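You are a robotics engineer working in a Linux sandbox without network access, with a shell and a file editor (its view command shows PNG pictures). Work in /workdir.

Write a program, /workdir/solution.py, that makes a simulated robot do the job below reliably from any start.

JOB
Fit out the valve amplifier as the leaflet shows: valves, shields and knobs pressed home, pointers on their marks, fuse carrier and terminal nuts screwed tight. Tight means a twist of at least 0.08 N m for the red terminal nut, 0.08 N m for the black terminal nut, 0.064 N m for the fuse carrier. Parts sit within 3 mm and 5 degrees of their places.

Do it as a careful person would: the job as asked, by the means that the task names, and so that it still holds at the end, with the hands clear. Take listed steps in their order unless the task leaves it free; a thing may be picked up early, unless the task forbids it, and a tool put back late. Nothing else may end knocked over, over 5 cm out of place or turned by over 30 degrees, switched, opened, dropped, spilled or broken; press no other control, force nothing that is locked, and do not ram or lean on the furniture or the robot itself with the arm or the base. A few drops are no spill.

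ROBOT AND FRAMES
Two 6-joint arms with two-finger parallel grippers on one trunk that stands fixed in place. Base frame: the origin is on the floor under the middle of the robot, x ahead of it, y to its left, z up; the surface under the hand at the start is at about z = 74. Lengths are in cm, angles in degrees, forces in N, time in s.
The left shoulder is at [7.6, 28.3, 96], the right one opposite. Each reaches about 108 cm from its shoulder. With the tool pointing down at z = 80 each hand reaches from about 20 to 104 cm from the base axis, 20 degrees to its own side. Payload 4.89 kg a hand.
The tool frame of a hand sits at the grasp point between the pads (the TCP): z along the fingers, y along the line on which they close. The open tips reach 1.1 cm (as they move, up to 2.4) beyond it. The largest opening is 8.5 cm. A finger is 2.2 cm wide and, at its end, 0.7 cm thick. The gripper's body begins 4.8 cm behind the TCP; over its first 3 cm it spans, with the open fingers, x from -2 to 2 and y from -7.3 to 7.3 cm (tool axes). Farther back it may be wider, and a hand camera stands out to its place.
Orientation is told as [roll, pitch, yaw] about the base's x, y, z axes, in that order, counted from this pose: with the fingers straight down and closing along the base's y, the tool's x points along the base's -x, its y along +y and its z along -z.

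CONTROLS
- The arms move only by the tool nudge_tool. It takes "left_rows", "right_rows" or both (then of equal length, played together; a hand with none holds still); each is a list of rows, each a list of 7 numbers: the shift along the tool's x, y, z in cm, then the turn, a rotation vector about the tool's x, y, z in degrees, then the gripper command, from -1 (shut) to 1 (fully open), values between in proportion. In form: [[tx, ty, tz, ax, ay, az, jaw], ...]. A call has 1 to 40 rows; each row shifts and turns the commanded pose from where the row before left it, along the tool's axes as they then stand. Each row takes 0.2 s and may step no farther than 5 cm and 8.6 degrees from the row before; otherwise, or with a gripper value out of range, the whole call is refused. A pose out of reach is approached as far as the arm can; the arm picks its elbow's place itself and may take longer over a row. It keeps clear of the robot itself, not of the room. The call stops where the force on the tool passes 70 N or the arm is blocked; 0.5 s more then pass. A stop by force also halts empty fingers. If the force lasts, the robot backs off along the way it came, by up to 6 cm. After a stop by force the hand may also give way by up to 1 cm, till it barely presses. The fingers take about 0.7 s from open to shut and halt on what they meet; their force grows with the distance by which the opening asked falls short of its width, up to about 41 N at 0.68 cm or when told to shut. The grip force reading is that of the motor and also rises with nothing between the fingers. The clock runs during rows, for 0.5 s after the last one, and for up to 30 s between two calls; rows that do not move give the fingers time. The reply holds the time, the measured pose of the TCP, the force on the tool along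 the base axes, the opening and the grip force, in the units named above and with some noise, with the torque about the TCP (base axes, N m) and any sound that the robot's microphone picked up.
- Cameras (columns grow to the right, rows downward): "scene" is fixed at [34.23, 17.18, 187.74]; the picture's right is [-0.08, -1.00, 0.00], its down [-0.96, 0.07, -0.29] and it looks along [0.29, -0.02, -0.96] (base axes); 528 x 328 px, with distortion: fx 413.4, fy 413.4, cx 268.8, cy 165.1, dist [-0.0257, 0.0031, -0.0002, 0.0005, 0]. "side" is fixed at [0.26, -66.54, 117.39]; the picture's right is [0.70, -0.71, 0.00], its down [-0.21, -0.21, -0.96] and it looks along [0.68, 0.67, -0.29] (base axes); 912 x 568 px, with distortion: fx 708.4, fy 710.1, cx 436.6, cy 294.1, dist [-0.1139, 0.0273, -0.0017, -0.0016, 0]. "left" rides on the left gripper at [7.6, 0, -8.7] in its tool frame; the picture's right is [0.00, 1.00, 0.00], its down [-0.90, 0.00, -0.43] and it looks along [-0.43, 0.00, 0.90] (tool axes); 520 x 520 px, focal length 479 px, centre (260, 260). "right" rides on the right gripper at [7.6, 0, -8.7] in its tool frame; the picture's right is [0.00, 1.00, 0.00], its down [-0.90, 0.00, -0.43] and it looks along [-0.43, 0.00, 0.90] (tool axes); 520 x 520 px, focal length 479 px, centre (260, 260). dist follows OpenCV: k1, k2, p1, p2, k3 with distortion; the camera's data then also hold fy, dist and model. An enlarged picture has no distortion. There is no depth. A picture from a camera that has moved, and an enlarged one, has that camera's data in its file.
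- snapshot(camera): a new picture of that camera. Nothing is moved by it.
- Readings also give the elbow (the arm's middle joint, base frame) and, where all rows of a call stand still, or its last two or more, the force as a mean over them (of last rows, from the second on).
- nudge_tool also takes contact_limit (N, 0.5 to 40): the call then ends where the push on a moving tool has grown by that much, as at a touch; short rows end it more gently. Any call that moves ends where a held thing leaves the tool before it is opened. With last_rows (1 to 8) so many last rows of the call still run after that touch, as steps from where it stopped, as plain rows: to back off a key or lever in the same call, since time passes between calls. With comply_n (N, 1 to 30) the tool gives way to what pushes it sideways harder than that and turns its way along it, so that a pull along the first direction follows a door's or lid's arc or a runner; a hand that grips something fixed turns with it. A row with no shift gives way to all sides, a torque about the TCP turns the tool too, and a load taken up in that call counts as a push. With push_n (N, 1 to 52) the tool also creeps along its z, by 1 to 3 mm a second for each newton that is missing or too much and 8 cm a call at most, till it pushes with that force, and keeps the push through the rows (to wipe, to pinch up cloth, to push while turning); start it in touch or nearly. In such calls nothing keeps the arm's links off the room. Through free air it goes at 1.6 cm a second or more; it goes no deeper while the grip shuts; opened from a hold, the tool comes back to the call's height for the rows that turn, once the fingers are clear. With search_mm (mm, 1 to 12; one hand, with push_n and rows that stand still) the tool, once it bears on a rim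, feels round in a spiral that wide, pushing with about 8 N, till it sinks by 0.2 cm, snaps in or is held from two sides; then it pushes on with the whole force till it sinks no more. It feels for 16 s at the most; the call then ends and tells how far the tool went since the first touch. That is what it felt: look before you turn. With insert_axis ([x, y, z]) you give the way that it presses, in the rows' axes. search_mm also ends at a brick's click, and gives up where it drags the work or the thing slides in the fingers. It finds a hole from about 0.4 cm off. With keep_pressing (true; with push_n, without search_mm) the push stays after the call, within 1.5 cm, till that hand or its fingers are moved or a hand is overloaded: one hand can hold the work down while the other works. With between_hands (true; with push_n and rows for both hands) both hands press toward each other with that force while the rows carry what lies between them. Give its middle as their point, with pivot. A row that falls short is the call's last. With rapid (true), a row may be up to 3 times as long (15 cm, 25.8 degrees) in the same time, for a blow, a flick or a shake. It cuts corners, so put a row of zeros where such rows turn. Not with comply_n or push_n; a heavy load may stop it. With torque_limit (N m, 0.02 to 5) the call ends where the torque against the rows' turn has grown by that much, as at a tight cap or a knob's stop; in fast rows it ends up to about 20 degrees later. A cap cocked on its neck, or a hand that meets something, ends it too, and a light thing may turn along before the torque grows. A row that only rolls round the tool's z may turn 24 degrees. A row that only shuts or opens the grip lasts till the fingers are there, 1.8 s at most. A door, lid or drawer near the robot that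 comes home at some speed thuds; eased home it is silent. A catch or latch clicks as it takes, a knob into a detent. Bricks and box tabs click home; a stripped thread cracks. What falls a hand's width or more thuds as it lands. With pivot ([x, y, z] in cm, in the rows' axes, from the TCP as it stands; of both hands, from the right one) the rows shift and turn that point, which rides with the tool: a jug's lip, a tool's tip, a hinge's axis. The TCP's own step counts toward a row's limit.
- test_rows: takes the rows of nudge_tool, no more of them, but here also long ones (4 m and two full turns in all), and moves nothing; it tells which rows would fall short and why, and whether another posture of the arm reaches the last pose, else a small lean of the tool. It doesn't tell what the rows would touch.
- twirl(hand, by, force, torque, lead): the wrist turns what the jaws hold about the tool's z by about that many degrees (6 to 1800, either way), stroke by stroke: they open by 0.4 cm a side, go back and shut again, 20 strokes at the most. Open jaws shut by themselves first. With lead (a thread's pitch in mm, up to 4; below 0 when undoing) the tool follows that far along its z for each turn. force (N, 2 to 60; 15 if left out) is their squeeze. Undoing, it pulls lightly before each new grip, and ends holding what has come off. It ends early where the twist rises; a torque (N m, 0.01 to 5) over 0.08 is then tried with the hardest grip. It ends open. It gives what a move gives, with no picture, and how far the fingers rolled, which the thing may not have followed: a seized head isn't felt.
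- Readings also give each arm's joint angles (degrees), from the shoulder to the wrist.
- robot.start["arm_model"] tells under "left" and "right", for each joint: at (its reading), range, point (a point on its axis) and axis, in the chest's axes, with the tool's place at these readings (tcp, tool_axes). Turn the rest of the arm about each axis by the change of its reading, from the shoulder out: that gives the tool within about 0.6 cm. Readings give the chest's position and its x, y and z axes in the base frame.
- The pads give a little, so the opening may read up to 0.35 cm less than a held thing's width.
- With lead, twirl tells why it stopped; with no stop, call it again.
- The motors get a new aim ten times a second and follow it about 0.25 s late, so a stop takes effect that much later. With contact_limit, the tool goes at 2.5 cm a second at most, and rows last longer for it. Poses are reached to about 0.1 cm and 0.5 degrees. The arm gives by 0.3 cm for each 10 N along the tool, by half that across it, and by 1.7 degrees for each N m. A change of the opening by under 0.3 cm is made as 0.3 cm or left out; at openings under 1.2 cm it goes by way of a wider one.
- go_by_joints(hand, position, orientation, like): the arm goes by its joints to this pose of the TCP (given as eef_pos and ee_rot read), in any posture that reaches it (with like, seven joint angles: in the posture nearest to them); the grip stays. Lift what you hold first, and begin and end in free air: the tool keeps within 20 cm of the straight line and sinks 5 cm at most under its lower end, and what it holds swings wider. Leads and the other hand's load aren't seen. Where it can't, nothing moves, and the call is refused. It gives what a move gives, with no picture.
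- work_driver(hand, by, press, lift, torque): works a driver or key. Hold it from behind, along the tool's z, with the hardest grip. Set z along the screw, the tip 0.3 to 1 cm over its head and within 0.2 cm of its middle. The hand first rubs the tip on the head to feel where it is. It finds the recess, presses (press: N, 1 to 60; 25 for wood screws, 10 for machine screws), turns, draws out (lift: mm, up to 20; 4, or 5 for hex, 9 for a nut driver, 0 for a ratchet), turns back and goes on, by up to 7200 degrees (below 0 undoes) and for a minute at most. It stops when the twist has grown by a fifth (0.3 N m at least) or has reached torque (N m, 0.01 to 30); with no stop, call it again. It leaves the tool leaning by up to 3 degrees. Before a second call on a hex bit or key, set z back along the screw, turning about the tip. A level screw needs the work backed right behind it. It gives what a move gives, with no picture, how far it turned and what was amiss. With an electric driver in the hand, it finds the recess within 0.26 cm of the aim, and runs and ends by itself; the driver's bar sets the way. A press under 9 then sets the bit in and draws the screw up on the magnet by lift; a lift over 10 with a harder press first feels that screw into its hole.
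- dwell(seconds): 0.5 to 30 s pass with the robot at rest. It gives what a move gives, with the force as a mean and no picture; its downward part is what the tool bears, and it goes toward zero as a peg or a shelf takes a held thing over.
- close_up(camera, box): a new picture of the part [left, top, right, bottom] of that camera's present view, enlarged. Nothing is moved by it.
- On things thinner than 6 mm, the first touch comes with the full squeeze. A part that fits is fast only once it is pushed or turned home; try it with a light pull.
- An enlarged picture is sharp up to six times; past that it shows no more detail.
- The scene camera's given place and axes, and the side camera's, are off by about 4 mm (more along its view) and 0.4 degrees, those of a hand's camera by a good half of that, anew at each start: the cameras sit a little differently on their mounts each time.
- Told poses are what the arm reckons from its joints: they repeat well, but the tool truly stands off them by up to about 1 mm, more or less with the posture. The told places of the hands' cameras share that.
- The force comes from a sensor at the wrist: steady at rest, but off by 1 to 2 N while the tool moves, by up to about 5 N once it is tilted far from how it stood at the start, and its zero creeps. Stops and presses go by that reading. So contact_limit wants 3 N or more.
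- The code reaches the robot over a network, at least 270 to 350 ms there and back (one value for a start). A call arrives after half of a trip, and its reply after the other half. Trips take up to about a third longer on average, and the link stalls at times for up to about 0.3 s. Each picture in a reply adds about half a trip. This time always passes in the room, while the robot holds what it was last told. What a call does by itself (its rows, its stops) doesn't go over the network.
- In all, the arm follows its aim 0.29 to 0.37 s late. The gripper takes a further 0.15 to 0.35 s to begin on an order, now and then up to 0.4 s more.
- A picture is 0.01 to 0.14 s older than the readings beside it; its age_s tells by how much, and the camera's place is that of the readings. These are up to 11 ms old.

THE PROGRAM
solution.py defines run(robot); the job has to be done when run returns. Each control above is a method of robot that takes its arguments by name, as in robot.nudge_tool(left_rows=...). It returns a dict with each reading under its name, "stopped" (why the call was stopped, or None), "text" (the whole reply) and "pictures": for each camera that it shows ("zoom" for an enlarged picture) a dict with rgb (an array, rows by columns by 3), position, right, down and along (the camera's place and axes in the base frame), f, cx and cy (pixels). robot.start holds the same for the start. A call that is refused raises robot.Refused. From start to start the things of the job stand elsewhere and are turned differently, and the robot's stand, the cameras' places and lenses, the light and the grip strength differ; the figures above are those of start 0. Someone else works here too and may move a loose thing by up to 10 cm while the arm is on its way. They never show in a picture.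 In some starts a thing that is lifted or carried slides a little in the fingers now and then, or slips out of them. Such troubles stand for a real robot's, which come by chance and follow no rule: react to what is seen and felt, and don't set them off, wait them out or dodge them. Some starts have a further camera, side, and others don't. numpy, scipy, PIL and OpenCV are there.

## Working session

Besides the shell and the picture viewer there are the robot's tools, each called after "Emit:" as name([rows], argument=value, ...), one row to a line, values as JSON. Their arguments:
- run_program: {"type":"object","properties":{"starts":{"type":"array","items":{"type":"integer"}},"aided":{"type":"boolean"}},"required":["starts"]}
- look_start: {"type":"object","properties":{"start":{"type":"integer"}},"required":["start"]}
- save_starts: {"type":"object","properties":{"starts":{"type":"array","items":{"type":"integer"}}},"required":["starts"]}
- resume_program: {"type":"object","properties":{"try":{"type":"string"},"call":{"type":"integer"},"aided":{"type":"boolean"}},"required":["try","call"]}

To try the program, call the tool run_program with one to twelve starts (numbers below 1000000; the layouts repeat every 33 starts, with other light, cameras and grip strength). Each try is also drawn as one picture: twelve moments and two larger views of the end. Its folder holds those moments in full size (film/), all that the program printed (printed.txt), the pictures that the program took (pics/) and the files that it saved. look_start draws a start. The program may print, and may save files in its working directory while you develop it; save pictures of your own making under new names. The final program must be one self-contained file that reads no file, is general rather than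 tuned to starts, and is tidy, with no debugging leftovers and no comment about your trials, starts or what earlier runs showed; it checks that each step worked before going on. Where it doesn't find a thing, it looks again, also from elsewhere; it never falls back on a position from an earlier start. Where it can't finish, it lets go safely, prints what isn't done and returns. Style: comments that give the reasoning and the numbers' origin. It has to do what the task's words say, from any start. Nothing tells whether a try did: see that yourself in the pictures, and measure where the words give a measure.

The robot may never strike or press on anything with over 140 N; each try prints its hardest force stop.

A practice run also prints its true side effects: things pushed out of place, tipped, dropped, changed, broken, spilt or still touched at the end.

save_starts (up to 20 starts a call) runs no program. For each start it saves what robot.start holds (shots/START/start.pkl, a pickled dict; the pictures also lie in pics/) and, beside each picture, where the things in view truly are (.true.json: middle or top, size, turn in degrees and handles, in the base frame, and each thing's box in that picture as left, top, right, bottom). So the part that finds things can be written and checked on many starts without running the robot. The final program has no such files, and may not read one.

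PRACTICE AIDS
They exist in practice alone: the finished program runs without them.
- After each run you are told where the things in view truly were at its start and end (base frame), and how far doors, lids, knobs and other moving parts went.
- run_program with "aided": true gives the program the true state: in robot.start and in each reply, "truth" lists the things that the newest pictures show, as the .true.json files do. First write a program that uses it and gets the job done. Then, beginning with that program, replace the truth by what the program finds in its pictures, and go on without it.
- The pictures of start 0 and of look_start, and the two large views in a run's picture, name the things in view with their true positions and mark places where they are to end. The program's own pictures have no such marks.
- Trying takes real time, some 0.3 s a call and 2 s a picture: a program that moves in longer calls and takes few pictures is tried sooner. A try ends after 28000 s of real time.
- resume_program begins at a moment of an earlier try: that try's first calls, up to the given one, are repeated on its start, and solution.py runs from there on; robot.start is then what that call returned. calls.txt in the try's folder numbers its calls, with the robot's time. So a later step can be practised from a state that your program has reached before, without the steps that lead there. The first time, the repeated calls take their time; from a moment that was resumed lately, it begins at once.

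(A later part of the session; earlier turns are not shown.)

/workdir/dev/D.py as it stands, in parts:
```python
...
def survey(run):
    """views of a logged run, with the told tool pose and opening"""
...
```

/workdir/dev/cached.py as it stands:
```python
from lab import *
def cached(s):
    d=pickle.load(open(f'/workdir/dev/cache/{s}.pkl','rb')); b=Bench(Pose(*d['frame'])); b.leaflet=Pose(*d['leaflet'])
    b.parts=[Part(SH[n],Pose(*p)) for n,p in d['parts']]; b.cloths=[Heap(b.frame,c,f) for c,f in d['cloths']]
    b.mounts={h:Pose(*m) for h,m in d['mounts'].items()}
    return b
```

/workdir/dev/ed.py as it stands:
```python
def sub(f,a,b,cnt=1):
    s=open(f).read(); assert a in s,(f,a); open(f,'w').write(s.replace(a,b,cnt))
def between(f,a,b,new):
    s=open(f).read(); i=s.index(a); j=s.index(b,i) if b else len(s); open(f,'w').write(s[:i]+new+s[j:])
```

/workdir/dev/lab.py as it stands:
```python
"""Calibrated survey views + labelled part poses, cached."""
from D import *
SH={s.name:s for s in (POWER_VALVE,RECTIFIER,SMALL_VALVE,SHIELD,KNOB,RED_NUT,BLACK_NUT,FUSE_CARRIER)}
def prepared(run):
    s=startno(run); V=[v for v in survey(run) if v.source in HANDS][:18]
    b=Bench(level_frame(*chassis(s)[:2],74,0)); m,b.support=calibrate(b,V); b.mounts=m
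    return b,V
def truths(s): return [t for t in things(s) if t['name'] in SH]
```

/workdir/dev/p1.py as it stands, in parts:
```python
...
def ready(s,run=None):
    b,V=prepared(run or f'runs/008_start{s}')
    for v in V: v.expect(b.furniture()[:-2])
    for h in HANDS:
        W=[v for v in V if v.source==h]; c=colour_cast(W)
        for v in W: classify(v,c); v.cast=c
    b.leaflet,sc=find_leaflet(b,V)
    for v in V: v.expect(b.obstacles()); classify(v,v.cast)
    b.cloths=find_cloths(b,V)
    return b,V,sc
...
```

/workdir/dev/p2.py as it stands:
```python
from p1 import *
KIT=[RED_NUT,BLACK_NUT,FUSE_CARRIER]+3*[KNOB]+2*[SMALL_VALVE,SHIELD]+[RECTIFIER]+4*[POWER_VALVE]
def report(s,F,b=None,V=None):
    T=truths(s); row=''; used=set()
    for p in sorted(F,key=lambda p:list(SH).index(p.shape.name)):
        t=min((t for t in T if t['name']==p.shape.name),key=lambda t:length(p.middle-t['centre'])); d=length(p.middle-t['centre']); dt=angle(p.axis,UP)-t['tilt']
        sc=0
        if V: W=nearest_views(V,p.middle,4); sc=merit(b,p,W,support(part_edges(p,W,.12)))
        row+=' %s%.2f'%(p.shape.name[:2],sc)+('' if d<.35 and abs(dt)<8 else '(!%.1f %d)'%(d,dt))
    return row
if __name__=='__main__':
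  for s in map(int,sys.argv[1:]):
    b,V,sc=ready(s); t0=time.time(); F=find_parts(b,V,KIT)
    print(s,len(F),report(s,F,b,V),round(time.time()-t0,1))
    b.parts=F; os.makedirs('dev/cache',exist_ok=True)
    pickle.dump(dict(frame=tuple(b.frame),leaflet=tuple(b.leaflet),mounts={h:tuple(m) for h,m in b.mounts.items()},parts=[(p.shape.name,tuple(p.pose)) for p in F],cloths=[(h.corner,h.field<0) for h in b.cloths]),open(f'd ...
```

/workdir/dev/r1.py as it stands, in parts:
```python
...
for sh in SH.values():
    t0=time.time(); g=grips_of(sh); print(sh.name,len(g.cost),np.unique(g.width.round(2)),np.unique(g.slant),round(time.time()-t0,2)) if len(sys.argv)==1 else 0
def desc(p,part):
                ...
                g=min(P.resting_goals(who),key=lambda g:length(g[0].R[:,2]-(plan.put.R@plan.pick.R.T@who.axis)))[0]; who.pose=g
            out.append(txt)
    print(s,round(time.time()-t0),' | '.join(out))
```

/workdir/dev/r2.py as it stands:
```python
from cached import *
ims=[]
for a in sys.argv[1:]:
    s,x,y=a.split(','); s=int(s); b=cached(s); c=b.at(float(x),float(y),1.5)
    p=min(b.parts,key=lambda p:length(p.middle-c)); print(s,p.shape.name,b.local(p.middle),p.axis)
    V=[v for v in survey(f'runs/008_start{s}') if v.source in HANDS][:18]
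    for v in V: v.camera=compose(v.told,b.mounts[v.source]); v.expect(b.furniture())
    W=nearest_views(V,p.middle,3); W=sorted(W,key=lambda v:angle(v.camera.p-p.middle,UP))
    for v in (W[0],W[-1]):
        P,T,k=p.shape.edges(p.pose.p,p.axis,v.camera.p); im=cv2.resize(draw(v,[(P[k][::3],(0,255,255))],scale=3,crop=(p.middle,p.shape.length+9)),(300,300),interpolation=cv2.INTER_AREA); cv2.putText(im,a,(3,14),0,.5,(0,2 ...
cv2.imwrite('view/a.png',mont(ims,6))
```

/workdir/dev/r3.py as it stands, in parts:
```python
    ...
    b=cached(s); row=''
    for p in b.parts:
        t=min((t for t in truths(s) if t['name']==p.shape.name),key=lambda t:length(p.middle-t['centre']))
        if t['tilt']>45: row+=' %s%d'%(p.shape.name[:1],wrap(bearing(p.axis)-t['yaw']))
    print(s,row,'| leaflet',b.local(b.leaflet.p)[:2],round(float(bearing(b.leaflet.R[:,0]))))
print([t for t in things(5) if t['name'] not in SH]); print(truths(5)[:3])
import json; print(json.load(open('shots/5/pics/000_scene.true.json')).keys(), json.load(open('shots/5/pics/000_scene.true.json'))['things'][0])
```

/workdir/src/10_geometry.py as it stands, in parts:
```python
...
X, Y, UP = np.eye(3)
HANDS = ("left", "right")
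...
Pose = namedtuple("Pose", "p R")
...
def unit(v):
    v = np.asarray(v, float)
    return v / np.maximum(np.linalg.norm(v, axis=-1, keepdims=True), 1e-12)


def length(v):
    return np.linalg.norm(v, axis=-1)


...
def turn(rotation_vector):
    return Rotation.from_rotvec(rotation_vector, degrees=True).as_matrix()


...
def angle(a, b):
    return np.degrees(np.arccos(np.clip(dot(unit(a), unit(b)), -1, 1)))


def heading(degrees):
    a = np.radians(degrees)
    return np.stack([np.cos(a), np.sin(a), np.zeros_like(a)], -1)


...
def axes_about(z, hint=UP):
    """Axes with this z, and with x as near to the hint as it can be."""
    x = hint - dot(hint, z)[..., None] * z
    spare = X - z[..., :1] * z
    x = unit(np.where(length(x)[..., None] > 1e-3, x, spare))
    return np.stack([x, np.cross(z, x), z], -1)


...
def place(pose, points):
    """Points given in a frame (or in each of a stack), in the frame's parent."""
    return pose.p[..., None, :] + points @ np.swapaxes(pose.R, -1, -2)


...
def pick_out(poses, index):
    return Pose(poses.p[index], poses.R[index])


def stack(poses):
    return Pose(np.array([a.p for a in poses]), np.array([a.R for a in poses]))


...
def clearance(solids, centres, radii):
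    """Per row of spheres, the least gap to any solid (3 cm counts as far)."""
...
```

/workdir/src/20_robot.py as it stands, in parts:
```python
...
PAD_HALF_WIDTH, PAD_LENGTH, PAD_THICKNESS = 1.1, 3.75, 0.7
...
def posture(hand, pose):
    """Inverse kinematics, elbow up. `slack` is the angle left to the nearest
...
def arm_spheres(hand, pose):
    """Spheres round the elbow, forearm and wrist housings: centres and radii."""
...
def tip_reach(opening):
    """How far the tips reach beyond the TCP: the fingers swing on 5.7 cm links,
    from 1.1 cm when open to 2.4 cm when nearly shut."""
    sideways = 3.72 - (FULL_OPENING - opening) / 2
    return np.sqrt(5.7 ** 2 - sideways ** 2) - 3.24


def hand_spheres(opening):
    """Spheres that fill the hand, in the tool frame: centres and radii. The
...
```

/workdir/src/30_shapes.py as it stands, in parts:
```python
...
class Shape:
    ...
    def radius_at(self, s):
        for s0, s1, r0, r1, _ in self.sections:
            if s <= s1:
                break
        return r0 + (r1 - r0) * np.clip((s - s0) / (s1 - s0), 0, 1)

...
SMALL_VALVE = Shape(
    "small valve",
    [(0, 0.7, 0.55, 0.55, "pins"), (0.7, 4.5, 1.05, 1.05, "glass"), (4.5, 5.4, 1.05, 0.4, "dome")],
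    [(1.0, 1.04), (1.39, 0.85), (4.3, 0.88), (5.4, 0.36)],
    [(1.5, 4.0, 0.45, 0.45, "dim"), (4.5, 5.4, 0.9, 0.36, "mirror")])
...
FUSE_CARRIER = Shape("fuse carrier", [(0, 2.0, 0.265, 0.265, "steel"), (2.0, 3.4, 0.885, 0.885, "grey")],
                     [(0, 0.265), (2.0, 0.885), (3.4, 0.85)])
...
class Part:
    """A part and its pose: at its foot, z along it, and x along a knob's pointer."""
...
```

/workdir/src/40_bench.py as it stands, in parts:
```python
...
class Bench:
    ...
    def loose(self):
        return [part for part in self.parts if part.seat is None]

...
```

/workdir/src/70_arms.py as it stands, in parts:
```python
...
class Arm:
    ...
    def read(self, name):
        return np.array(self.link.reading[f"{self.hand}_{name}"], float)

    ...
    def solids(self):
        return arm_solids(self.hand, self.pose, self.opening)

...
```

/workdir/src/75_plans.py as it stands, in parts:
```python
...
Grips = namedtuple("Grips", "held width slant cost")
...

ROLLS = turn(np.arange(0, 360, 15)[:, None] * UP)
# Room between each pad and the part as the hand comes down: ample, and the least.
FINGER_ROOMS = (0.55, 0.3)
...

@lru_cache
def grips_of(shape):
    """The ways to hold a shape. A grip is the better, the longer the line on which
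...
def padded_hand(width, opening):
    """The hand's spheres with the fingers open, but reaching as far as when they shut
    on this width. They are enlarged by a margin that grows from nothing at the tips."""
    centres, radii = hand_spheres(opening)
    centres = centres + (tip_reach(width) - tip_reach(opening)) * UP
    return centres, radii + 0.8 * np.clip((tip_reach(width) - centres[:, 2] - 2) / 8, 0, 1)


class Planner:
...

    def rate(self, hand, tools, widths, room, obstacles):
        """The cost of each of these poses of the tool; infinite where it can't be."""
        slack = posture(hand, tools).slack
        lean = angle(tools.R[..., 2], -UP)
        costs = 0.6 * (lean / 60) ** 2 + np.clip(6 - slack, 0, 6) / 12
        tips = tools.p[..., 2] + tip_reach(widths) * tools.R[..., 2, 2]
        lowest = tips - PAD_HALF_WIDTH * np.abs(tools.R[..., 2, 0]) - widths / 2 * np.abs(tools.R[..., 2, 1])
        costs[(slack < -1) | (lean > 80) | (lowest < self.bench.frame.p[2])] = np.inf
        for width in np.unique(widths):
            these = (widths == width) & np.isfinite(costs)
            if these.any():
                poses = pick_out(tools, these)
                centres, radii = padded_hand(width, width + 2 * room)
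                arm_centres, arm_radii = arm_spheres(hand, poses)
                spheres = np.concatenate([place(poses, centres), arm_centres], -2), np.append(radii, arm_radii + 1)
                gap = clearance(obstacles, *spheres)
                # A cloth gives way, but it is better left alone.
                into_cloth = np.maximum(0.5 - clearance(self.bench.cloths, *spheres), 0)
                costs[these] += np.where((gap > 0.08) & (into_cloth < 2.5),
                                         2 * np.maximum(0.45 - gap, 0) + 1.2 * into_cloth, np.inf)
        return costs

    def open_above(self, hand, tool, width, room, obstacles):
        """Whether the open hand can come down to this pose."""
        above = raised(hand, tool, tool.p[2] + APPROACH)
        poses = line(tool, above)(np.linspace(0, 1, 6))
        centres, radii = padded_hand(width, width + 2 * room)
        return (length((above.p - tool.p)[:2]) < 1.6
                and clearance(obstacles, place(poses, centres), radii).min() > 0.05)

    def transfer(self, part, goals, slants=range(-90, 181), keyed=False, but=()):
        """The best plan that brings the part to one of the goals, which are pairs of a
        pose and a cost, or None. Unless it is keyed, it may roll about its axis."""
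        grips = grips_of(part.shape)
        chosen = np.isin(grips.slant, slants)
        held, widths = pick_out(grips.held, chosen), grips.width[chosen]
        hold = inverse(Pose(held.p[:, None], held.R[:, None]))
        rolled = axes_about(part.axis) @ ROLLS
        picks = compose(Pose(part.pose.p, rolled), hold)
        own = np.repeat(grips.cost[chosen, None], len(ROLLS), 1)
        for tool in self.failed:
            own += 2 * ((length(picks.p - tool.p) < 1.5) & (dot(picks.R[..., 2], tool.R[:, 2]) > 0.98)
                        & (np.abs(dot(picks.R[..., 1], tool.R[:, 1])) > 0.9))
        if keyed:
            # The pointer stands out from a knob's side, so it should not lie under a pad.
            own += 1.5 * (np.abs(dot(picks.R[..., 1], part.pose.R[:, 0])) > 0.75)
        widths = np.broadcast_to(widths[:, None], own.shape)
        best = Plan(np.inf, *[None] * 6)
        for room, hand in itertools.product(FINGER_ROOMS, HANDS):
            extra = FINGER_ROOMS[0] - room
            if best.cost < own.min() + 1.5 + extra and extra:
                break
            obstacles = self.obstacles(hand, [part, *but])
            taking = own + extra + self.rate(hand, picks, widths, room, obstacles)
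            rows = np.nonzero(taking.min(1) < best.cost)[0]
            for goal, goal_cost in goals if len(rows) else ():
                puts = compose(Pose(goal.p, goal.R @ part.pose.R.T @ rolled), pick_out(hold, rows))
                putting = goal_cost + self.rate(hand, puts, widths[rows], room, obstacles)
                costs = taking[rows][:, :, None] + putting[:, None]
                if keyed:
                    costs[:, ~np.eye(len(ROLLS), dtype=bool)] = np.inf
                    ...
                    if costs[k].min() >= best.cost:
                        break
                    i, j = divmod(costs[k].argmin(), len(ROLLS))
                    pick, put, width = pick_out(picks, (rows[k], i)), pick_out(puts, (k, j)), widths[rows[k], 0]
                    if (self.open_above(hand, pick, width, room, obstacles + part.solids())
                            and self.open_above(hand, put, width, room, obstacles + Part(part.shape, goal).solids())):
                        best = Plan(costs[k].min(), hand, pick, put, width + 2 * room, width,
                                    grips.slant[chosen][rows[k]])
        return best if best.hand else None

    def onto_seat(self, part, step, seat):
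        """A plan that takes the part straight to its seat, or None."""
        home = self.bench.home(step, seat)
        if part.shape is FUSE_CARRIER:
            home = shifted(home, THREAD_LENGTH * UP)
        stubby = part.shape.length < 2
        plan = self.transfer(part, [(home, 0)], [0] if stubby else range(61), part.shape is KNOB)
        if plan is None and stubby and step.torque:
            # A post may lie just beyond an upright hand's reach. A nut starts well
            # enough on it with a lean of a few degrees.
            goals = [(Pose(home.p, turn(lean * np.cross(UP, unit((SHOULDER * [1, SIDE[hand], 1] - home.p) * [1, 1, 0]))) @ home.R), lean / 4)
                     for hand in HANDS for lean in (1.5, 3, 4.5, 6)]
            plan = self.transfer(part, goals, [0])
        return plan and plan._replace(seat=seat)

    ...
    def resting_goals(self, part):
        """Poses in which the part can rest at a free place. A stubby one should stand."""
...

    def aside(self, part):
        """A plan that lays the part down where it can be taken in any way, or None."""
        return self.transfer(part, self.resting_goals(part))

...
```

Emit:
run_program(starts=[24,25,26,27,28,29,30,31,32])

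```text
start 24: the program ran to its end; ended at 79 s after 39 calls; force stops 0; side effects: none; picture: runs/011_start24/film.png
truly, at the start (base frame, cm): rectifier valve middle [84.6, 28.5, 76.7], turned -179.0 degrees; power valve middle [90.0, 42.8, 75.6], turned 84.0 degrees; power valve middle [105.0, 29.3, 75.6], turned 175.0 degrees; power valve middle [79.5, -37.0, 76.4], turned 158.0 degrees; power valve middle [99.2, -33.0, 75.6], turned -11.0 degrees; small valve middle [79.0, 31.5, 79.0], turned -90.0 degrees; valve shield middle [63.1, 31.2, 76.2], turned 58.0 degrees; small valve middle [79.0, -27.0, 79.0], turned -90.0 degrees; valve shield middle [95.2, -40.0, 76.2], turned 19.0 degrees; pointer knob middle [65.5, -2.1, 75.7], turned -168.0 degrees; pointer knob middle [57.9, -7.3, 74.9], turned 12.0 degrees; pointer knob middle [72.2, -41.4, 75.7], turned 91.0 degrees; red terminal nut middle [66.9, 6.1, 75.5], turned 156.0 degrees; black terminal nut middle [72.8, 18.5, 75.5], turned -123.0 degrees; fuse carrier middle [67.7, 38.0, 75.7], turned -109.0 degrees; duster middle [77.7, -54.2, 75.6], its own corners [[90.3, -46.3, 74.1], [81.6, -52.3, 74.0], [71.4, -60.9, 74.1], [83.9, -57.9, 75.8]], 27% lying open
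truly, at the end (base frame, cm): rectifier valve middle [84.6, 28.5, 76.7], turned -179.0 degrees; power valve middle [90.0, 42.8, 75.6], turned 84.0 degrees; power valve middle [105.0, 29.3, 75.6], turned 175.0 degrees; power valve middle [79.5, -37.0, 76.4], turned 158.0 degrees; power valve middle [99.2, -33.0, 75.6], turned -11.0 degrees; small valve middle [79.0, 31.5, 79.0], turned -90.0 degrees; valve shield middle [63.1, 31.2, 76.2], turned 58.0 degrees; small valve middle [79.0, -27.0, 79.0], turned -90.0 degrees; valve shield middle [95.2, -40.0, 76.2], turned 19.0 degrees; pointer knob middle [65.5, -2.1, 75.7], turned -168.0 degrees; pointer knob middle [57.9, -7.3, 74.9], turned 12.0 degrees; pointer knob middle [72.2, -41.4, 75.7], turned 91.0 degrees; red terminal nut middle [66.9, 6.1, 75.5], turned 156.0 degrees; black terminal nut middle [72.8, 18.5, 75.5], turned -123.0 degrees; fuse carrier middle [67.7, 38.0, 75.7], turned -109.0 degrees

start 25: the program ran to its end; ended at 75 s after 39 calls; force stops 0; side effects: none; picture: runs/011_start25/film.png
truly, at the start (base frame, cm): rectifier valve middle [91.5, 25.1, 75.9], turned -2.0 degrees; power valve middle [73.4, 36.2, 75.6], turned -78.0 degrees; power valve middle [87.7, 13.4, 76.0], turned -81.0 degrees; power valve middle [78.9, -54.2, 76.2], turned -43.0 degrees; power valve middle [73.3, -45.7, 76.4], turned 162.0 degrees; small valve middle [69.0, 21.5, 79.0], turned -90.0 degrees; valve shield middle [45.8, 12.2, 75.4], turned -32.0 degrees; small valve middle [69.0, -37.0, 79.0], turned -90.0 degrees; valve shield middle [85.1, -45.1, 76.2], turned -67.0 degrees; pointer knob middle [57.5, -17.5, 75.7], turned -144.0 degrees; pointer knob middle [50.1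, -14.7, 74.9], turned 16.0 degrees; pointer knob middle [48.5, -43.1, 74.9], turned 101.0 degrees; red terminal nut middle [56.1, 16.6, 75.5], turned 37.0 degrees; black terminal nut middle [53.5, 0.3, 75.5], turned 44.0 degrees; fuse carrier middle [58.7, 31.0, 74.9], turned 167.0 degrees; duster middle [67.7, -64.2, 75.6], its own corners [[80.2, -56.3, 74.2], [71.6, -62.2, 74.0], [61.4, -70.9, 74.1], [73.9, -67.9, 75.8]], 27% lying open
truly, at the end (base frame, cm): rectifier valve middle [91.5, 25.1, 75.9], turned -2.0 degrees; power valve middle [73.4, 36.2, 75.6], turned -78.0 degrees; power valve middle [87.7, 13.4, 76.0], turned -81.0 degrees; power valve middle [78.9, -54.2, 76.2], turned -43.0 degrees; power valve middle [73.3, -45.7, 76.4], turned 162.0 degrees; small valve middle [69.0, 21.5, 79.0], turned -90.0 degrees; valve shield middle [45.8, 12.2, 75.4], turned -32.0 degrees; small valve middle [69.0, -37.0, 79.0], turned -90.0 degrees; valve shield middle [85.1, -45.1, 76.2], turned -67.0 degrees; pointer knob middle [57.5, -17.5, 75.7], turned -144.0 degrees; pointer knob middle [50.1, -14.7, 74.9], turned 16.0 degrees; pointer knob middle [48.5, -43.1, 74.9], turned 101.0 degrees; red terminal nut middle [56.1, 16.6, 75.5], turned 37.0 degrees; black terminal nut middle [53.5, 0.3, 75.5], turned 44.0 degrees; fuse carrier middle [58.7, 31.0, 74.9], turned 167.0 degrees; yellow patch plug middle [34.7, 55.9, 74.7], turned -90.0 degrees

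start 26: the program ran to its end; ended at 79 s after 39 calls; force stops 0; side effects: none; picture: runs/011_start26/film.png
truly, at the start (base frame, cm): rectifier valve middle [87.9, 22.1, 75.9], turned -172.0 degrees; power valve middle [80.6, 41.9, 75.6], turned -116.0 degrees; power valve middle [74.0, 16.0, 79.9], turned -90.0 degrees; power valve middle [79.4, -32.4, 76.4], turned 172.0 degrees; power valve middle [65.8, -47.4, 76.2], turned 37.0 degrees; small valve middle [64.0, 26.5, 79.0], turned -90.0 degrees; valve shield middle [51.7, 24.3, 76.2], turned -34.0 degrees; small valve middle [64.0, -32.0, 79.0], turned -90.0 degrees; valve shield middle [73.8, -45.1, 76.2], turned 95.0 degrees; pointer knob middle [41.7, -27.9, 74.9], turned -87.0 degrees; pointer knob middle [49.4, -22.1, 75.7], turned 90.0 degrees; pointer knob middle [50.2, -40.7, 75.7], turned 129.0 degrees; red terminal nut middle [39.7, 1.7, 74.7], turned -104.0 degrees; black terminal nut middle [49.1, 12.4, 75.5], turned 0.0 degrees; fuse carrier middle [63.1, 32.4, 75.7], turned -45.0 degrees; amplifier chassis middle [68.0, -7.0, 80.5], turned -90.0 degrees
truly, at the end (base frame, cm): rectifier valve middle [87.9, 22.1, 75.9], turned -172.0 degrees; power valve middle [80.6, 41.9, 75.6], turned -116.0 degrees; power valve middle [74.0, 16.0, 79.9], turned -90.0 degrees; power valve middle [79.4, -32.4, 76.4], turned 172.0 degrees; power valve middle [65.8, -47.4, 76.2], turned 37.0 degrees; small valve middle [64.0, 26.5, 79.0], turned -90.0 degrees; valve shield middle [51.7, 24.3, 76.2], turned -34.0 degrees; small valve middle [64.0, -32.0, 79.0], turned -90.0 degrees; valve shield middle [73.8, -45.1, 76.2], turned 95.0 degrees; pointer knob middle [41.7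, -27.9, 74.9], turned -87.0 degrees; pointer knob middle [49.4, -22.1, 75.7], turned 90.0 degrees; pointer knob middle [50.2, -40.7, 75.7], turned 129.0 degrees; red terminal nut middle [39.7, 1.7, 74.7], turned -104.0 degrees; black terminal nut middle [49.1, 12.4, 75.5], turned 0.0 degrees; fuse carrier middle [63.1, 32.4, 75.7], turned -45.0 degrees; yellow patch plug middle [29.7, 60.9, 74.7], turned -90.0 degrees

start 27: the program ran to its end; ended at 73 s after 39 calls; force stops 0; side effects: none; picture: runs/011_start27/film.png
truly, at the start (base frame, cm): rectifier valve middle [84.4, 28.9, 76.7], turned -174.0 degrees; power valve middle [84.0, 38.9, 75.6], turned 5.0 degrees; power valve middle [104.2, 31.0, 75.6], turned -153.0 degrees; power valve middle [98.5, -43.8, 75.9], turned -69.0 degrees; power valve middle [93.8, -33.5, 76.4], turned 167.0 degrees; small valve middle [79.0, 26.5, 79.0], turned -90.0 degrees; valve shield middle [67.2, 7.6, 76.2], turned -17.0 degrees; small valve middle [79.0, -32.0, 79.0], turned -90.0 degrees; valve shield middle [82.5, -44.9, 76.2], turned 78.0 degrees; pointer knob middle [60.9, -26.9, 74.9], turned -151.0 degrees; pointer knob middle [62.6, -19.4, 75.7], turned 6.0 degrees; pointer knob middle [73.2, -38.0, 75.7], turned -83.0 degrees; red terminal nut middle [62.7, 6.9, 75.5], turned -75.0 degrees; black terminal nut middle [64.2, 20.4, 75.5], turned -150.0 degrees; fuse carrier middle [72.9, 17.4, 75.7], turned 157.0 degrees; duster middle [77.7, -59.2, 75.6], its own corners [[90.3, -51.3, 74.1], [81.6, -57.3, 74.0], [71.4, -65.9, 74.1], [83.9, -62.9, 75.8]], 27% lying open
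truly, at the end (base frame, cm): rectifier valve middle [84.4, 28.9, 76.7], turned -174.0 degrees; power valve middle [84.0, 38.9, 75.6], turned 5.0 degrees; power valve middle [104.2, 31.0, 75.6], turned -153.0 degrees; power valve middle [98.5, -43.8, 75.9], turned -69.0 degrees; power valve middle [93.8, -33.5, 76.4], turned 167.0 degrees; small valve middle [79.0, 26.5, 79.0], turned -90.0 degrees; valve shield middle [67.2, 7.6, 76.2], turned -17.0 degrees; small valve middle [79.0, -32.0, 79.0], turned -90.0 degrees; valve shield middle [82.5, -44.9, 76.2], turned 78.0 degrees; pointer knob middle [60.9, -26.9, 74.9], turned -151.0 degrees; pointer knob middle [62.6, -19.4, 75.7], turned 6.0 degrees; pointer knob middle [73.2, -38.0, 75.7], turned -83.0 degrees; red terminal nut middle [62.7, 6.9, 75.5], turned -75.0 degrees; black terminal nut middle [64.2, 20.4, 75.5], turned -150.0 degrees; fuse carrier middle [72.9, 17.4, 75.7], turned 157.0 degrees; yellow patch plug middle [44.7, 60.9, 74.7], turned -90.0 degrees

start 28: the program ran to its end; ended at 77 s after 39 calls; force stops 0; side effects: none; picture: runs/011_start28/film.png
truly, at the start (base frame, cm): rectifier valve middle [84.0, 23.0, 80.5], turned -90.0 degrees; power valve middle [79.4, 30.4, 76.4], turned 3.0 degrees; power valve middle [97.5, 28.6, 75.6], turned -151.0 degrees; power valve middle [76.5, -41.1, 76.4], turned -161.0 degrees; power valve middle [90.6, -28.0, 76.2], turned -11.0 degrees; small valve middle [74.0, 26.5, 79.0], turned -90.0 degrees; valve shield middle [59.7, 12.5, 76.2], turned 13.0 degrees; small valve middle [74.0, -32.0, 79.0], turned -90.0 degrees; valve shield middle [79.4, -31.6, 76.2], turned -14.0 degrees; pointer knob middle [64.9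, -22.2, 75.7], turned -48.0 degrees; pointer knob middle [68.5, -29.9, 75.7], turned -131.0 degrees; pointer knob middle [56.5, -36.7, 75.3], turned -38.0 degrees; red terminal nut middle [66.3, 26.7, 75.5], turned -63.0 degrees; black terminal nut middle [65.2, -0.8, 75.5], turned 157.0 degrees; fuse carrier middle [57.6, 26.8, 75.7], turned -56.0 degrees; amplifier chassis middle [78.0, -7.0, 80.5], turned -90.0 degrees
truly, at the end (base frame, cm): rectifier valve middle [84.0, 23.0, 80.5], turned -90.0 degrees; power valve middle [79.4, 30.4, 76.4], turned 3.0 degrees; power valve middle [97.5, 28.6, 75.6], turned -151.0 degrees; power valve middle [76.5, -41.1, 76.4], turned -161.0 degrees; power valve middle [90.6, -28.0, 76.2], turned -11.0 degrees; small valve middle [74.0, 26.5, 79.0], turned -90.0 degrees; valve shield middle [59.7, 12.5, 76.2], turned 13.0 degrees; small valve middle [74.0, -32.0, 79.0], turned -90.0 degrees; valve shield middle [79.4, -31.6, 76.2], turned -14.0 degrees; pointer knob middle [64.9, -22.2, 75.7], turned -48.0 degrees; pointer knob middle [68.5, -29.9, 75.7], turned -131.0 degrees; pointer knob middle [56.5, -36.7, 75.3], turned -38.0 degrees; red terminal nut middle [66.3, 26.7, 75.5], turned -63.0 degrees; black terminal nut middle [65.2, -0.8, 75.5], turned 157.0 degrees; fuse carrier middle [57.6, 26.8, 75.7], turned -56.0 degrees; yellow patch plug middle [39.7, 60.9, 74.7], turned -90.0 degrees

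start 29: the program ran to its end; ended at 78 s after 39 calls; force stops 0; side effects: none; picture: runs/011_start29/film.png
truly, at the start (base frame, cm): rectifier valve middle [95.4, 30.6, 75.9], turned 174.0 degrees; power valve middle [93.5, 38.9, 76.0], turned 59.0 degrees; power valve middle [79.1, 31.2, 76.4], turned 167.0 degrees; power valve middle [77.3, -28.9, 76.4], turned 164.0 degrees; power valve middle [73.3, -36.1, 76.4], turned 92.0 degrees; small valve middle [74.0, 36.5, 79.0], turned -90.0 degrees; valve shield middle [60.2, 15.4, 76.2], turned 60.0 degrees; small valve middle [74.0, -22.0, 79.0], turned -90.0 degrees; valve shield middle [94.6, -23.0, 75.4], turned 40.0 degrees; pointer knob middle [57.6, -16.8, 75.7], turned 145.0 degrees; pointer knob middle [63.4, -19.0, 75.7], turned 79.0 degrees; pointer knob middle [66.7, -30.1, 75.7], turned -150.0 degrees; red terminal nut middle [54.7, 27.0, 74.7], turned -95.0 degrees; black terminal nut middle [50.6, 34.0, 74.7], turned -117.0 degrees; fuse carrier middle [69.6, 43.4, 75.7], turned -90.0 degrees; teal recital t-shirt middle [68.9, 59.0, 77.5], its own corners (two of the hem, then the upper outer ends) [[60.8, 59.5, 74.2], [68.4, 61.3, 74.1], [70.5, 49.1, 74.1], [62.9, 66.3, 74.3]], the middle of its top edge [78.1, 53.7, 74.2], 17% lying open
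truly, at the end (base frame, cm): rectifier valve middle [95.4, 30.6, 75.9], turned 174.0 degrees; power valve middle [93.5, 38.9, 76.0], turned 59.0 degrees; power valve middle [79.1, 31.2, 76.4], turned 167.0 degrees; power valve middle [77.3, -28.9, 76.4], turned 164.0 degrees; power valve middle [73.3, -36.1, 76.4], turned 92.0 degrees; small valve middle [74.0, 36.5, 79.0], turned -90.0 degrees; valve shield middle [60.2, 15.4, 76.2], turned 60.0 degrees; small valve middle [74.0, -22.0, 79.0], turned -90.0 degrees; valve shield middle [94.6, -23.0, 75.4], turned 40.0 degrees; pointer knob middle [57.6, -16.8, 75.7], turned 145.0 degrees; pointer knob middle [63.4, -19.0, 75.7], turned 79.0 degrees; pointer knob middle [66.7, -30.1, 75.7], turned -150.0 degrees; red terminal nut middle [54.7, 27.0, 74.7], turned -95.0 degrees; black terminal nut middle [50.6, 34.0, 74.7], turned -117.0 degrees; fuse carrier middle [69.6, 43.4, 75.7], turned -90.0 degrees; yellow patch plug middle [39.7, 70.9, 74.7], turned -90.0 degrees

start 30: the program ran to its end; ended at 77 s after 39 calls; force stops 0; side effects: none; picture: runs/011_start30/film.png
truly, at the start (base frame, cm): rectifier valve middle [68.5, 28.9, 76.7], turned 10.0 degrees; power valve middle [74.0, 35.0, 79.9], turned -90.0 degrees; power valve middle [87.6, 28.6, 75.6], turned 143.0 degrees; power valve middle [74.1, -46.0, 75.6], turned 96.0 degrees; power valve middle [76.9, -49.8, 75.6], turned 82.0 degrees; small valve middle [64.0, 31.5, 79.0], turned -90.0 degrees; valve shield middle [35.9, 13.3, 75.4], turned 60.0 degrees; small valve middle [64.0, -27.0, 79.0], turned -90.0 degrees; valve shield middle [61.7, -34.4, 76.2], turned 30.0 degrees; pointer knob middle [42.9,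 -21.8, 74.9], turned -142.0 degrees; pointer knob middle [51.0, -6.1, 75.7], turned -37.0 degrees; pointer knob middle [37.9, -31.5, 74.9], turned 124.0 degrees; red terminal nut middle [56.3, 22.3, 75.5], turned -180.0 degrees; black terminal nut middle [44.8, 12.2, 74.9], turned 95.0 degrees; fuse carrier middle [50.6, 34.9, 75.7], turned -27.0 degrees; duster middle [62.7, -54.3, 75.5], its own corners [[75.5, -47.0, 74.3], [66.7, -52.2, 74.0], [56.4, -60.9, 74.1], [68.9, -58.0, 75.7]], 28% lying open
truly, at the end (base frame, cm): rectifier valve middle [68.5, 28.9, 76.7], turned 10.0 degrees; power valve middle [74.0, 35.0, 79.9], turned -90.0 degrees; power valve middle [87.6, 28.6, 75.6], turned 143.0 degrees; power valve middle [74.1, -46.0, 75.6], turned 96.0 degrees; power valve middle [76.9, -49.8, 75.6], turned 82.0 degrees; small valve middle [64.0, 31.5, 79.0], turned -90.0 degrees; valve shield middle [35.9, 13.3, 75.4], turned 60.0 degrees; small valve middle [64.0, -27.0, 79.0], turned -90.0 degrees; valve shield middle [61.7, -34.4, 76.2], turned 30.0 degrees; pointer knob middle [42.9, -21.8, 74.9], turned -142.0 degrees; pointer knob middle [51.0, -6.1, 75.7], turned -37.0 degrees; pointer knob middle [37.9, -31.5, 74.9], turned 124.0 degrees; red terminal nut middle [56.3, 22.3, 75.5], turned -180.0 degrees; black terminal nut middle [44.8, 12.2, 74.9], turned 95.0 degrees; fuse carrier middle [50.6, 34.9, 75.7], turned -27.0 degrees; yellow patch plug middle [29.7, 65.9, 74.7], turned -90.0 degrees

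start 31: the program ran to its end; ended at 76 s after 39 calls; force stops 0; side effects: none; picture: runs/011_start31/film.png
truly, at the start (base frame, cm): rectifier valve middle [79.2, 25.3, 76.7], turned -9.0 degrees; power valve middle [100.1, 30.8, 75.6], turned -9.0 degrees; power valve middle [93.2, 18.1, 75.9], turned 47.0 degrees; power valve middle [66.9, -52.9, 75.6], turned 63.0 degrees; power valve middle [80.3, -43.9, 76.4], turned -136.0 degrees; small valve middle [74.0, 26.5, 79.0], turned -90.0 degrees; valve shield middle [46.5, 3.3, 75.4], turned 43.0 degrees; small valve middle [74.0, -32.0, 79.0], turned -90.0 degrees; valve shield middle [92.4, -39.8, 75.4], turned 84.0 degrees; pointer knob middle [61.4, -17.5, 75.7], turned -105.0 degrees; pointer knob middle [55.1, -24.6, 74.9], turned 166.0 degrees; pointer knob middle [68.2, -37.9, 75.7], turned 3.0 degrees; red terminal nut middle [55.1, 12.3, 74.7], turned 170.0 degrees; black terminal nut middle [63.8, 1.0, 75.5], turned 163.0 degrees; fuse carrier middle [63.6, 31.8, 75.7], turned 57.0 degrees; teal recital t-shirt middle [68.9, 49.0, 77.5], its own corners (two of the hem, then the upper outer ends) [[60.8, 49.5, 74.2], [68.4, 51.3, 74.1], [70.5, 39.1, 74.1], [62.8, 56.3, 74.3]], the middle of its top edge [78.1, 43.7, 74.2], 17% lying open
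truly, at the end (base frame, cm): rectifier valve middle [79.2, 25.3, 76.7], turned -9.0 degrees; power valve middle [100.1, 30.8, 75.6], turned -9.0 degrees; power valve middle [93.2, 18.1, 75.9], turned 47.0 degrees; power valve middle [66.9, -52.9, 75.6], turned 63.0 degrees; power valve middle [80.3, -43.9, 76.4], turned -136.0 degrees; small valve middle [74.0, 26.5, 79.0], turned -90.0 degrees; valve shield middle [46.5, 3.3, 75.4], turned 43.0 degrees; small valve middle [74.0, -32.0, 79.0], turned -90.0 degrees; valve shield middle [92.4, -39.8, 75.4], turned 84.0 degrees; pointer knob middle [61.4, -17.5, 75.7], turned -105.0 degrees; pointer knob middle [55.1, -24.6, 74.9], turned 166.0 degrees; pointer knob middle [68.2, -37.9, 75.7], turned 3.0 degrees; red terminal nut middle [55.1, 12.3, 74.7], turned 170.0 degrees; black terminal nut middle [63.8, 1.0, 75.5], turned 163.0 degrees; fuse carrier middle [63.6, 31.8, 75.7], turned 57.0 degrees; yellow patch plug middle [39.7, 60.9, 74.7], turned -90.0 degrees

start 32: the program ran to its end; ended at 76 s after 39 calls; force stops 0; side effects: none; picture: runs/011_start32/film.png
truly, at the start (base frame, cm): rectifier valve middle [86.6, 30.6, 75.9], turned -172.0 degrees; power valve middle [77.4, 31.6, 75.6], turned 82.0 degrees; power valve middle [83.5, 16.7, 76.4], turned -167.0 degrees; power valve middle [72.2, -50.8, 76.4], turned -175.0 degrees; power valve middle [92.4, -42.7, 75.6], turned 160.0 degrees; small valve middle [69.0, 21.5, 79.0], turned -90.0 degrees; valve shield middle [49.5, 3.2, 75.7], turned 119.0 degrees; small valve middle [69.0, -37.0, 79.0], turned -90.0 degrees; valve shield middle [66.5, -53.3, 76.1], turned -67.0 degrees; pointer knob middle [47.2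, -23.9, 74.9], turned -27.0 degrees; pointer knob middle [55.5, -22.1, 75.7], turned 148.0 degrees; pointer knob middle [37.8, -42.2, 74.9], turned 19.0 degrees; red terminal nut middle [42.3, 6.5, 74.7], turned -82.0 degrees; black terminal nut middle [52.8, -6.0, 75.5], turned -54.0 degrees; fuse carrier middle [71.1, 26.3, 75.7], turned 142.0 degrees; teal recital t-shirt middle [63.9, 44.0, 77.5], its own corners (two of the hem, then the upper outer ends) [[55.8, 44.5, 74.2], [63.4, 46.3, 74.1], [65.5, 34.2, 74.1], [57.8, 51.3, 74.3]], the middle of its top edge [73.1, 38.8, 74.2], 17% lying open
truly, at the end (base frame, cm): rectifier valve middle [86.6, 30.6, 75.9], turned -172.0 degrees; power valve middle [77.4, 31.6, 75.6], turned 82.0 degrees; power valve middle [83.5, 16.7, 76.4], turned -167.0 degrees; power valve middle [72.2, -50.8, 76.4], turned -175.0 degrees; power valve middle [92.4, -42.7, 75.6], turned 160.0 degrees; small valve middle [69.0, 21.5, 79.0], turned -90.0 degrees; valve shield middle [49.5, 3.2, 75.7], turned 119.0 degrees; small valve middle [69.0, -37.0, 79.0], turned -90.0 degrees; valve shield middle [66.5, -53.3, 76.1], turned -67.0 degrees; pointer knob middle [47.2, -23.9, 74.9], turned -27.0 degrees; pointer knob middle [55.5, -22.1, 75.7], turned 148.0 degrees; pointer knob middle [37.8, -42.2, 74.9], turned 19.0 degrees; red terminal nut middle [42.3, 6.5, 74.7], turned -82.0 degrees; black terminal nut middle [52.8, -6.0, 75.5], turned -54.0 degrees; fuse carrier middle [71.1, 26.3, 75.7], turned 142.0 degrees; yellow patch plug middle [34.7, 55.9, 74.7], turned -90.0 degrees
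```

```bash
cd /workdir; ls runs | tail -10 | tr '\n' ' '; python - <<'E'
import sys; sys.path.insert(0,'dev')
from ed import *
sub('dev/p1.py',"b,V=prepared(run or f'runs/008_start{s}')","b,V=prepared(run or surveyrun(s))")
sub('dev/lab.py',"def prepared(run):","def surveyrun(s): return f'runs/{8 if s<12 else 10 if s<24 else 11:03d}_start{s}'\ndef prepared(run):")
sub('dev/r2.py',"survey(f'runs/008_start{s}')","survey(surveyrun(s))")
sub('dev/p2.py',"print(s,len(F),report(s,F,b,V),round(time.time()-t0,1))","print(s,len(F),'cal %.2f leaf %.2f'%(b.support,sc),' '.join(a for a in report(s,F,b,V).replace('(!','!').replace(' ','|').replace('|po',' po').replace('|re',' re').replace('|sm',' sm').replace('|va',' va').replace('|bl',' bl').replace('|fu',' fu').split() if '!' in a or float(a[2:6])<.4),round(time.time()-t0,1))")
E
(python dev/p2.py 12 13 14 15 16 17 18 19 20 21 22 > /tmp/a.txt 2>&1 &  python dev/p2.py 23 24 25 26 27 28 29 30 31 32 > /tmp/b.txt 2>&1; wait; cat /tmp/a.txt /tmp/b.txt)
```

```text
010_start23 011_start24 011_start25 011_start26 011_start27 011_start28 011_start29 011_start30 011_start31 011_start32 12 15 cal 0.74 leaf 0.77 po0.45!0.4|-2) sm0.38 22.0
13 15 cal 0.77 leaf 0.74  18.5
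14 15 cal 0.78 leaf 0.74 po0.45!0.4|1) 17.1
15 15 cal 0.79 leaf 0.75  20.4
16 15 cal 0.73 leaf 0.75 po0.39 va0.37!0.8|0) 19.0
17 15 cal 0.80 leaf 0.77 po0.31!0.4|-12) va0.48!0.2|-18) 17.8
18 15 cal 0.79 leaf 0.80  21.8
19 15 cal 0.75 leaf 0.79  20.3
20 15 cal 0.77 leaf 0.74  14.6
21 15 cal 0.77 leaf 0.75 po0.42!0.4|0) 13.7
22 15 cal 0.80 leaf 0.78 po0.56!0.3|139) 14.2
23 15 cal 0.77 leaf 0.80 po0.40!0.2|65) 14.0
24 15 cal 0.76 leaf 0.75 po0.37 va0.39 po0.67!0.5|0) 19.0
25 15 cal 0.79 leaf 0.75 po0.62!0.2|171) 16.1
26 15 cal 0.79 leaf 0.80  13.4
27 15 cal 0.79 leaf 0.77  15.4
28 15 cal 0.78 leaf 0.80 po0.46!0.5|145) 14.3
29 15 cal 0.77 leaf 0.80  18.2
30 15 cal 0.79 leaf 0.75 po0.50!0.5|1) bl0.34!0.4|66) 17.5
31 15 cal 0.80 leaf 0.68  16.0
32 15 cal 0.77 leaf 0.74  18.4
```

```bash
cd /workdir; python - <<'E'
import sys; sys.path.insert(0,'dev')
from ed import *
f='src/75_plans.py'
between(f,'ROLLS = turn(','@lru_cache\ndef padded_hand','''# How finely grips are tried: the step of the roll about the part's axis, the depths of
# the part's axis behind the fingertips, and the room left between pad and part as the
# hand comes down. In a tight spot a pad may graze the part, which then rolls aside.
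Search = namedtuple("Search", "roll_step depths rooms")
ROOMY = Search(15, (0.05, 0.3, 0.6, 1.0, 1.4, 1.9), (0.55, 0.3))
TIGHT = Search(6, (0.05, 0.25, 0.45, 0.7), (0.25, 0.1))
# The hand comes down on a part, and leaves it, from this far straight above.
APPROACH = 5.0


@lru_cache
def grips_of(shape, search):
    """The ways to hold a shape. A grip is the better, the longer the line on which
    the pads touch it, even if they are 1.5 mm off their aim."""
    s = np.arange(0.025, shape.length, 0.05)
    radii = np.array([shape.radius_at(a) for a in s])
    # Pins, domes and a nut's collar are no places to hold; a fuse's stem is, at a pinch.
    holdable = (radii > 0.85 * max(a.r0 for a in shape.sections if a.material != "glass" or shape is SMALL_VALVE))
    holdable |= shape is FUSE_CARRIER and search is TIGHT
    heights = np.arange(shape.length - 0.15, 0, -0.6 if shape.length > 5 else -0.3)
    found = []
    for slant, height, depth in itertools.product(range(-135, 181, 15), heights, search.depths):
        R = turn((180 + slant) * Y)
        across, inward = np.abs((s - height) * R[0, 2]), depth - (s - height) * R[2, 2]
        # How far inside the pad's outline each point of the axis lies.
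        inside = np.minimum.reduce([PAD_HALF_WIDTH - across, inward, PAD_LENGTH - inward])
        radius = radii[inside > -0.1].max()
        touched = (inside > 0.15) & (radii > radius - 0.06) & holdable
        held = Pose((tip_reach(2 * radius) - depth) * UP - height * R[:, 2], R)
        if touched.sum() > 5 and clearance(Part(shape, held).solids(), *hand_spheres(2 * radius + 0.5)) > 0.2:
            # A grip also suffers from being far off the middle, and from being at the pads' very edge.
            cost = (1.2 * max(1 - 0.05 * touched.sum() / min(2.6, 0.75 * shape.length), 0)
                    + 0.2 * max(abs(s[touched].mean() - shape.length / 2) - 1.5, 0)
                    + 1.5 * max(min(0.8, 0.6 * radius) - inside[touched].max(), 0))
            found.append((held, round(2 * radius, 2), slant, cost))
    held, *rest = zip(*found)
    return Grips(stack(held), *map(np.array, rest))


''')
between(f,'    def rate(self','    def open_above','''    def rate(self, hand, tools, widths, room, obstacles):
        """The cost of each of these poses of the tool; infinite where it can't be."""
        slack = posture(hand, tools).slack
        lean = angle(tools.R[..., 2], -UP)
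        costs = 0.6 * (lean / 60) ** 2 + np.clip(6 - slack, 0, 6) / 12
        costs[(slack < -1) | (lean > 80)] = np.inf
        for width in np.unique(widths):
            centres, radii = padded_hand(width, width + 2 * room)
            # The fingertips rule out most poses, so they are tried first.
            these, tips = (widths == width) & np.isfinite(costs), centres[:, 2] > tip_reach(width) - 1
            costs[these] += np.where(clearance(obstacles, place(pick_out(tools, these), centres[tips]), radii[tips]) > room / 6, 0, np.inf)
            these &= np.isfinite(costs)
            poses = pick_out(tools, these)
            arm_centres, arm_radii = arm_spheres(hand, poses)
            spheres = np.concatenate([place(poses, centres), arm_centres], -2), np.append(radii, arm_radii + 1)
            gap = clearance(obstacles, *spheres)
            # A cloth gives way, but it is better left alone.
            into_cloth = np.maximum(0.5 - clearance(self.bench.cloths, *spheres), 0)
            costs[these] += np.where((gap > room / 6) & (into_cloth < 2.5),
                                     2 * np.maximum(0.45 - gap, 0) + 1.2 * into_cloth, np.inf)
        return costs

''')
sub(f,'radii).min() > 0.05)','radii).min() > 0)')
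sub(f,'def transfer(self, part, goals, slants=range(-90, 181), keyed=False, but=()):','def transfer(self, part, goals, search=ROOMY, slants=range(-180, 181), keyed=False, but=()):')
sub(f,'grips = grips_of(part.shape)','grips = grips_of(part.shape, search)')
sub(f,'rolled = axes_about(part.axis) @ ROLLS','rolled = axes_about(part.axis) @ turn(np.arange(0, 360, search.roll_step)[:, None] * UP)')
s=open(f).read().replace('len(ROLLS)','len(rolled)'); open(f,'w').write(s)
sub(f,'''itertools.product(FINGER_ROOMS, HANDS):
            extra = FINGER_ROOMS[0] - room
            if best.cost < own.min() + 1.5 + extra and extra:
                break
''','''itertools.product(search.rooms, HANDS):
            extra = ROOMY.rooms[0] - room
''')
sub(f,'plan = self.transfer(part, [(home, 0)], [0] if stubby','plan = self.transfer(part, [(home, 0)], ROOMY, [0] if stubby')
sub(f,'plan = self.transfer(part, goals, [0])','plan = self.transfer(part, goals, ROOMY, [0])')
between(f,'    def aside(self',None,'''    def aside(self, part, but=()):
        """A plan that lays the part down where it can be taken in any way, or None."""
        goals = self.resting_goals(part)
        return self.transfer(part, goals, ROOMY, but=but) or self.transfer(part, goals, TIGHT, but=but)

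    def in_the_way(self, part):
        """A loose neighbour that keeps the hand from this part and can be taken away."""
        near = [other for other in self.bench.loose() if other is not part]
        for other in sorted(near, key=lambda a: clearance(a.solids(), *part.spheres()) + length(a.middle - part.middle) / 10)[:3]:
            if self.aside(part, but=[other]) and self.aside(other):
                return other
        return None
''')
sub('dev/cached.py',"    return b","""    for p in b.parts:
        t=min((t for t in truths(s) if t['name']==p.shape.name),key=lambda t:length(p.middle-t['centre']))
        a=p.axis
        if p.shape.length<2:
            a=np.cos(np.radians(t['tilt']))*UP+np.sin(np.radians(t['tilt']))*(heading(t['yaw']+90.) if t['tilt']>60 else heading(180.))
        elif t['tilt']>45: a=np.cos(np.radians(t['tilt']))*UP+np.sin(np.radians(t['tilt']))*unit(a*[1,1,0])
        else: a=UP
        p.pose=Pose(np.array(t['centre'])+[0,0,.03]-a*p.shape.length/2,axes_about(a,heading(t['yaw']+90.)))
    return b""")
sub('dev/r1.py',"g=grips_of(sh)","g=grips_of(sh,ROOMY)")
sub('dev/r1.py',"            out.append(txt)","            if 'STUCK' in txt or 'CLEAR' in txt or '/0.2' in txt or '/0.5' in txt or max(float(a[1:]) for a in txt.split() if a[0]=='c')>2.9 or os.environ.get('ALL'): out.append(txt.replace('/1.1',''))")
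E
python dev/r1.py; (python dev/r1.py $(seq 0 2 32) > /tmp/a.txt 2>&1 &  python dev/r1.py $(seq 1 2 32) > /tmp/b.txt 2>&1; wait; cat /tmp/a.txt /tmp/b.txt | sort -n)
```

```text
power valve 1600 [2.9  3.26] [-135 -120 -105  -90  -75  -60  -45  -30  -15    0   15   30   45   60   75   90  105  120  135  150  165  180] 0.69
rectifier valve 1067 [3.   3.03 3.06 3.09 3.26 3.27 3.28 3.3  3.32 3.34 3.36 3.37 4.18] [-135 -120 -105  -90  -75  -60  -45  -30  -15    0   15   30   45   60   75   90  105  120  135  150  165  180] 0.87
small valve 1082 [2.1] [-135 -120 -105  -90  -75  -60  -45  -30  -15    0   15   30   45   60   75   90  105  120  135  150  165  180] 0.32
valve shield 1338 [2.77] [-135 -120 -105  -90  -75  -60  -45  -30  -15    0   15   30   45   60   75   90  105  120  135  150  165  180] 0.21
pointer knob 752 [2.47] [-135 -120 -105  -90  -75  -60  -45  -30  -15    0   15   30   45   60   75   90  105  120  135  150  165  180] 0.11
red terminal nut 591 [1.96] [-135 -120 -105  -90  -75  -60  -45  -30  -15    0   15   30   45   60   75   90  105  120  135  150  165  180] 0.12
black terminal nut 591 [1.96] [-135 -120 -105  -90  -75  -60  -45  -30  -15    0   15   30   45   60   75   90  105  120  135  150  165  180] 0.12
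fuse carrier 963 [1.77] [-135 -120 -105  -90  -75  -60  -45  -30  -15    0   15   30   45   60   75   90  105  120  135  150  165  180] 0.22
0 6 
1 10 red ASIDE l90 c5.4 w2.0 s0.5 ASIDE r-75 c2.2 w2.0 s1.5 l0 c1.4 w2.0 s1.4 | fus CLEAR power valve ASIDE l-90 c1.9 w3.3 s0.6 ASIDE l90 c1.5 w0.5/0.5 s0.6 l60 c1.9 w1.8 s2.5
2 6 
3 6 fus ASIDE l-90 c2.1 w0.5/0.2 s0.5 l60 c1.9 w1.8 s2.5
4 6 pow r60 c3.7 w2.9 s5.0
5 8 fus ASIDE l-90 c0.8 w0.5/0.5 s0.6 l60 c1.9 w1.8 s2.5 | pow ASIDE l-90 c1.8 w2.9/0.5 s4.8 l30 c0.9 w2.9 s5.7
6 9 pow STUCK [19.73 20.02  1.64]
7 6 rec l60 c3.6 w3.3 s3.2
8 6 
9 10 fus STUCK [-2.39 22.76  1.72] | pow r60 c3.3 w2.9/0.6 s7.6
10 9 fus ASIDE l-90 c0.9 w0.5/0.5 s0.3 l60 c1.9 w1.8 s2.5
11 5 pow r60 c3.2 w3.3/0.6 s1.5 | pow r60 c3.7 w3.3 s2.2
12 5 
13 5 val l60 c3.1 w2.8/0.6 s2.3 | val r60 c3.2 w2.8/0.6 s1.7
14 4 
15 4 
16 4 pow l60 c4.1 w2.9/0.6 s7.5
17 6 
18 6 fus l60 c4.6 w1.8 s2.7 | val r60 c3.2 w2.8/0.6 s2.3
19 5 rec l30 c4.5 w3.1 s9.8
20 6 pow r60 c3.1 w2.9 s7.6
21 4 pow r60 c3.4 w3.3 s1.5
22 4 
23 6 
24 4 
25 4 
26 6 pow l60 c3.3 w2.9 s7.9
27 5 pow l60 c3.0 w2.9 s6.8
28 5 pow l60 c3.2 w2.9 s8.6
29 3 pow l60 c3.1 w2.9/0.6 s5.8
30 7 rec l60 c3.0 w3.1/0.6 s10.1
31 4 pow l60 c4.8 w2.9 s6.9
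32 6 val r60 c3.7 w2.8 s1.6
```

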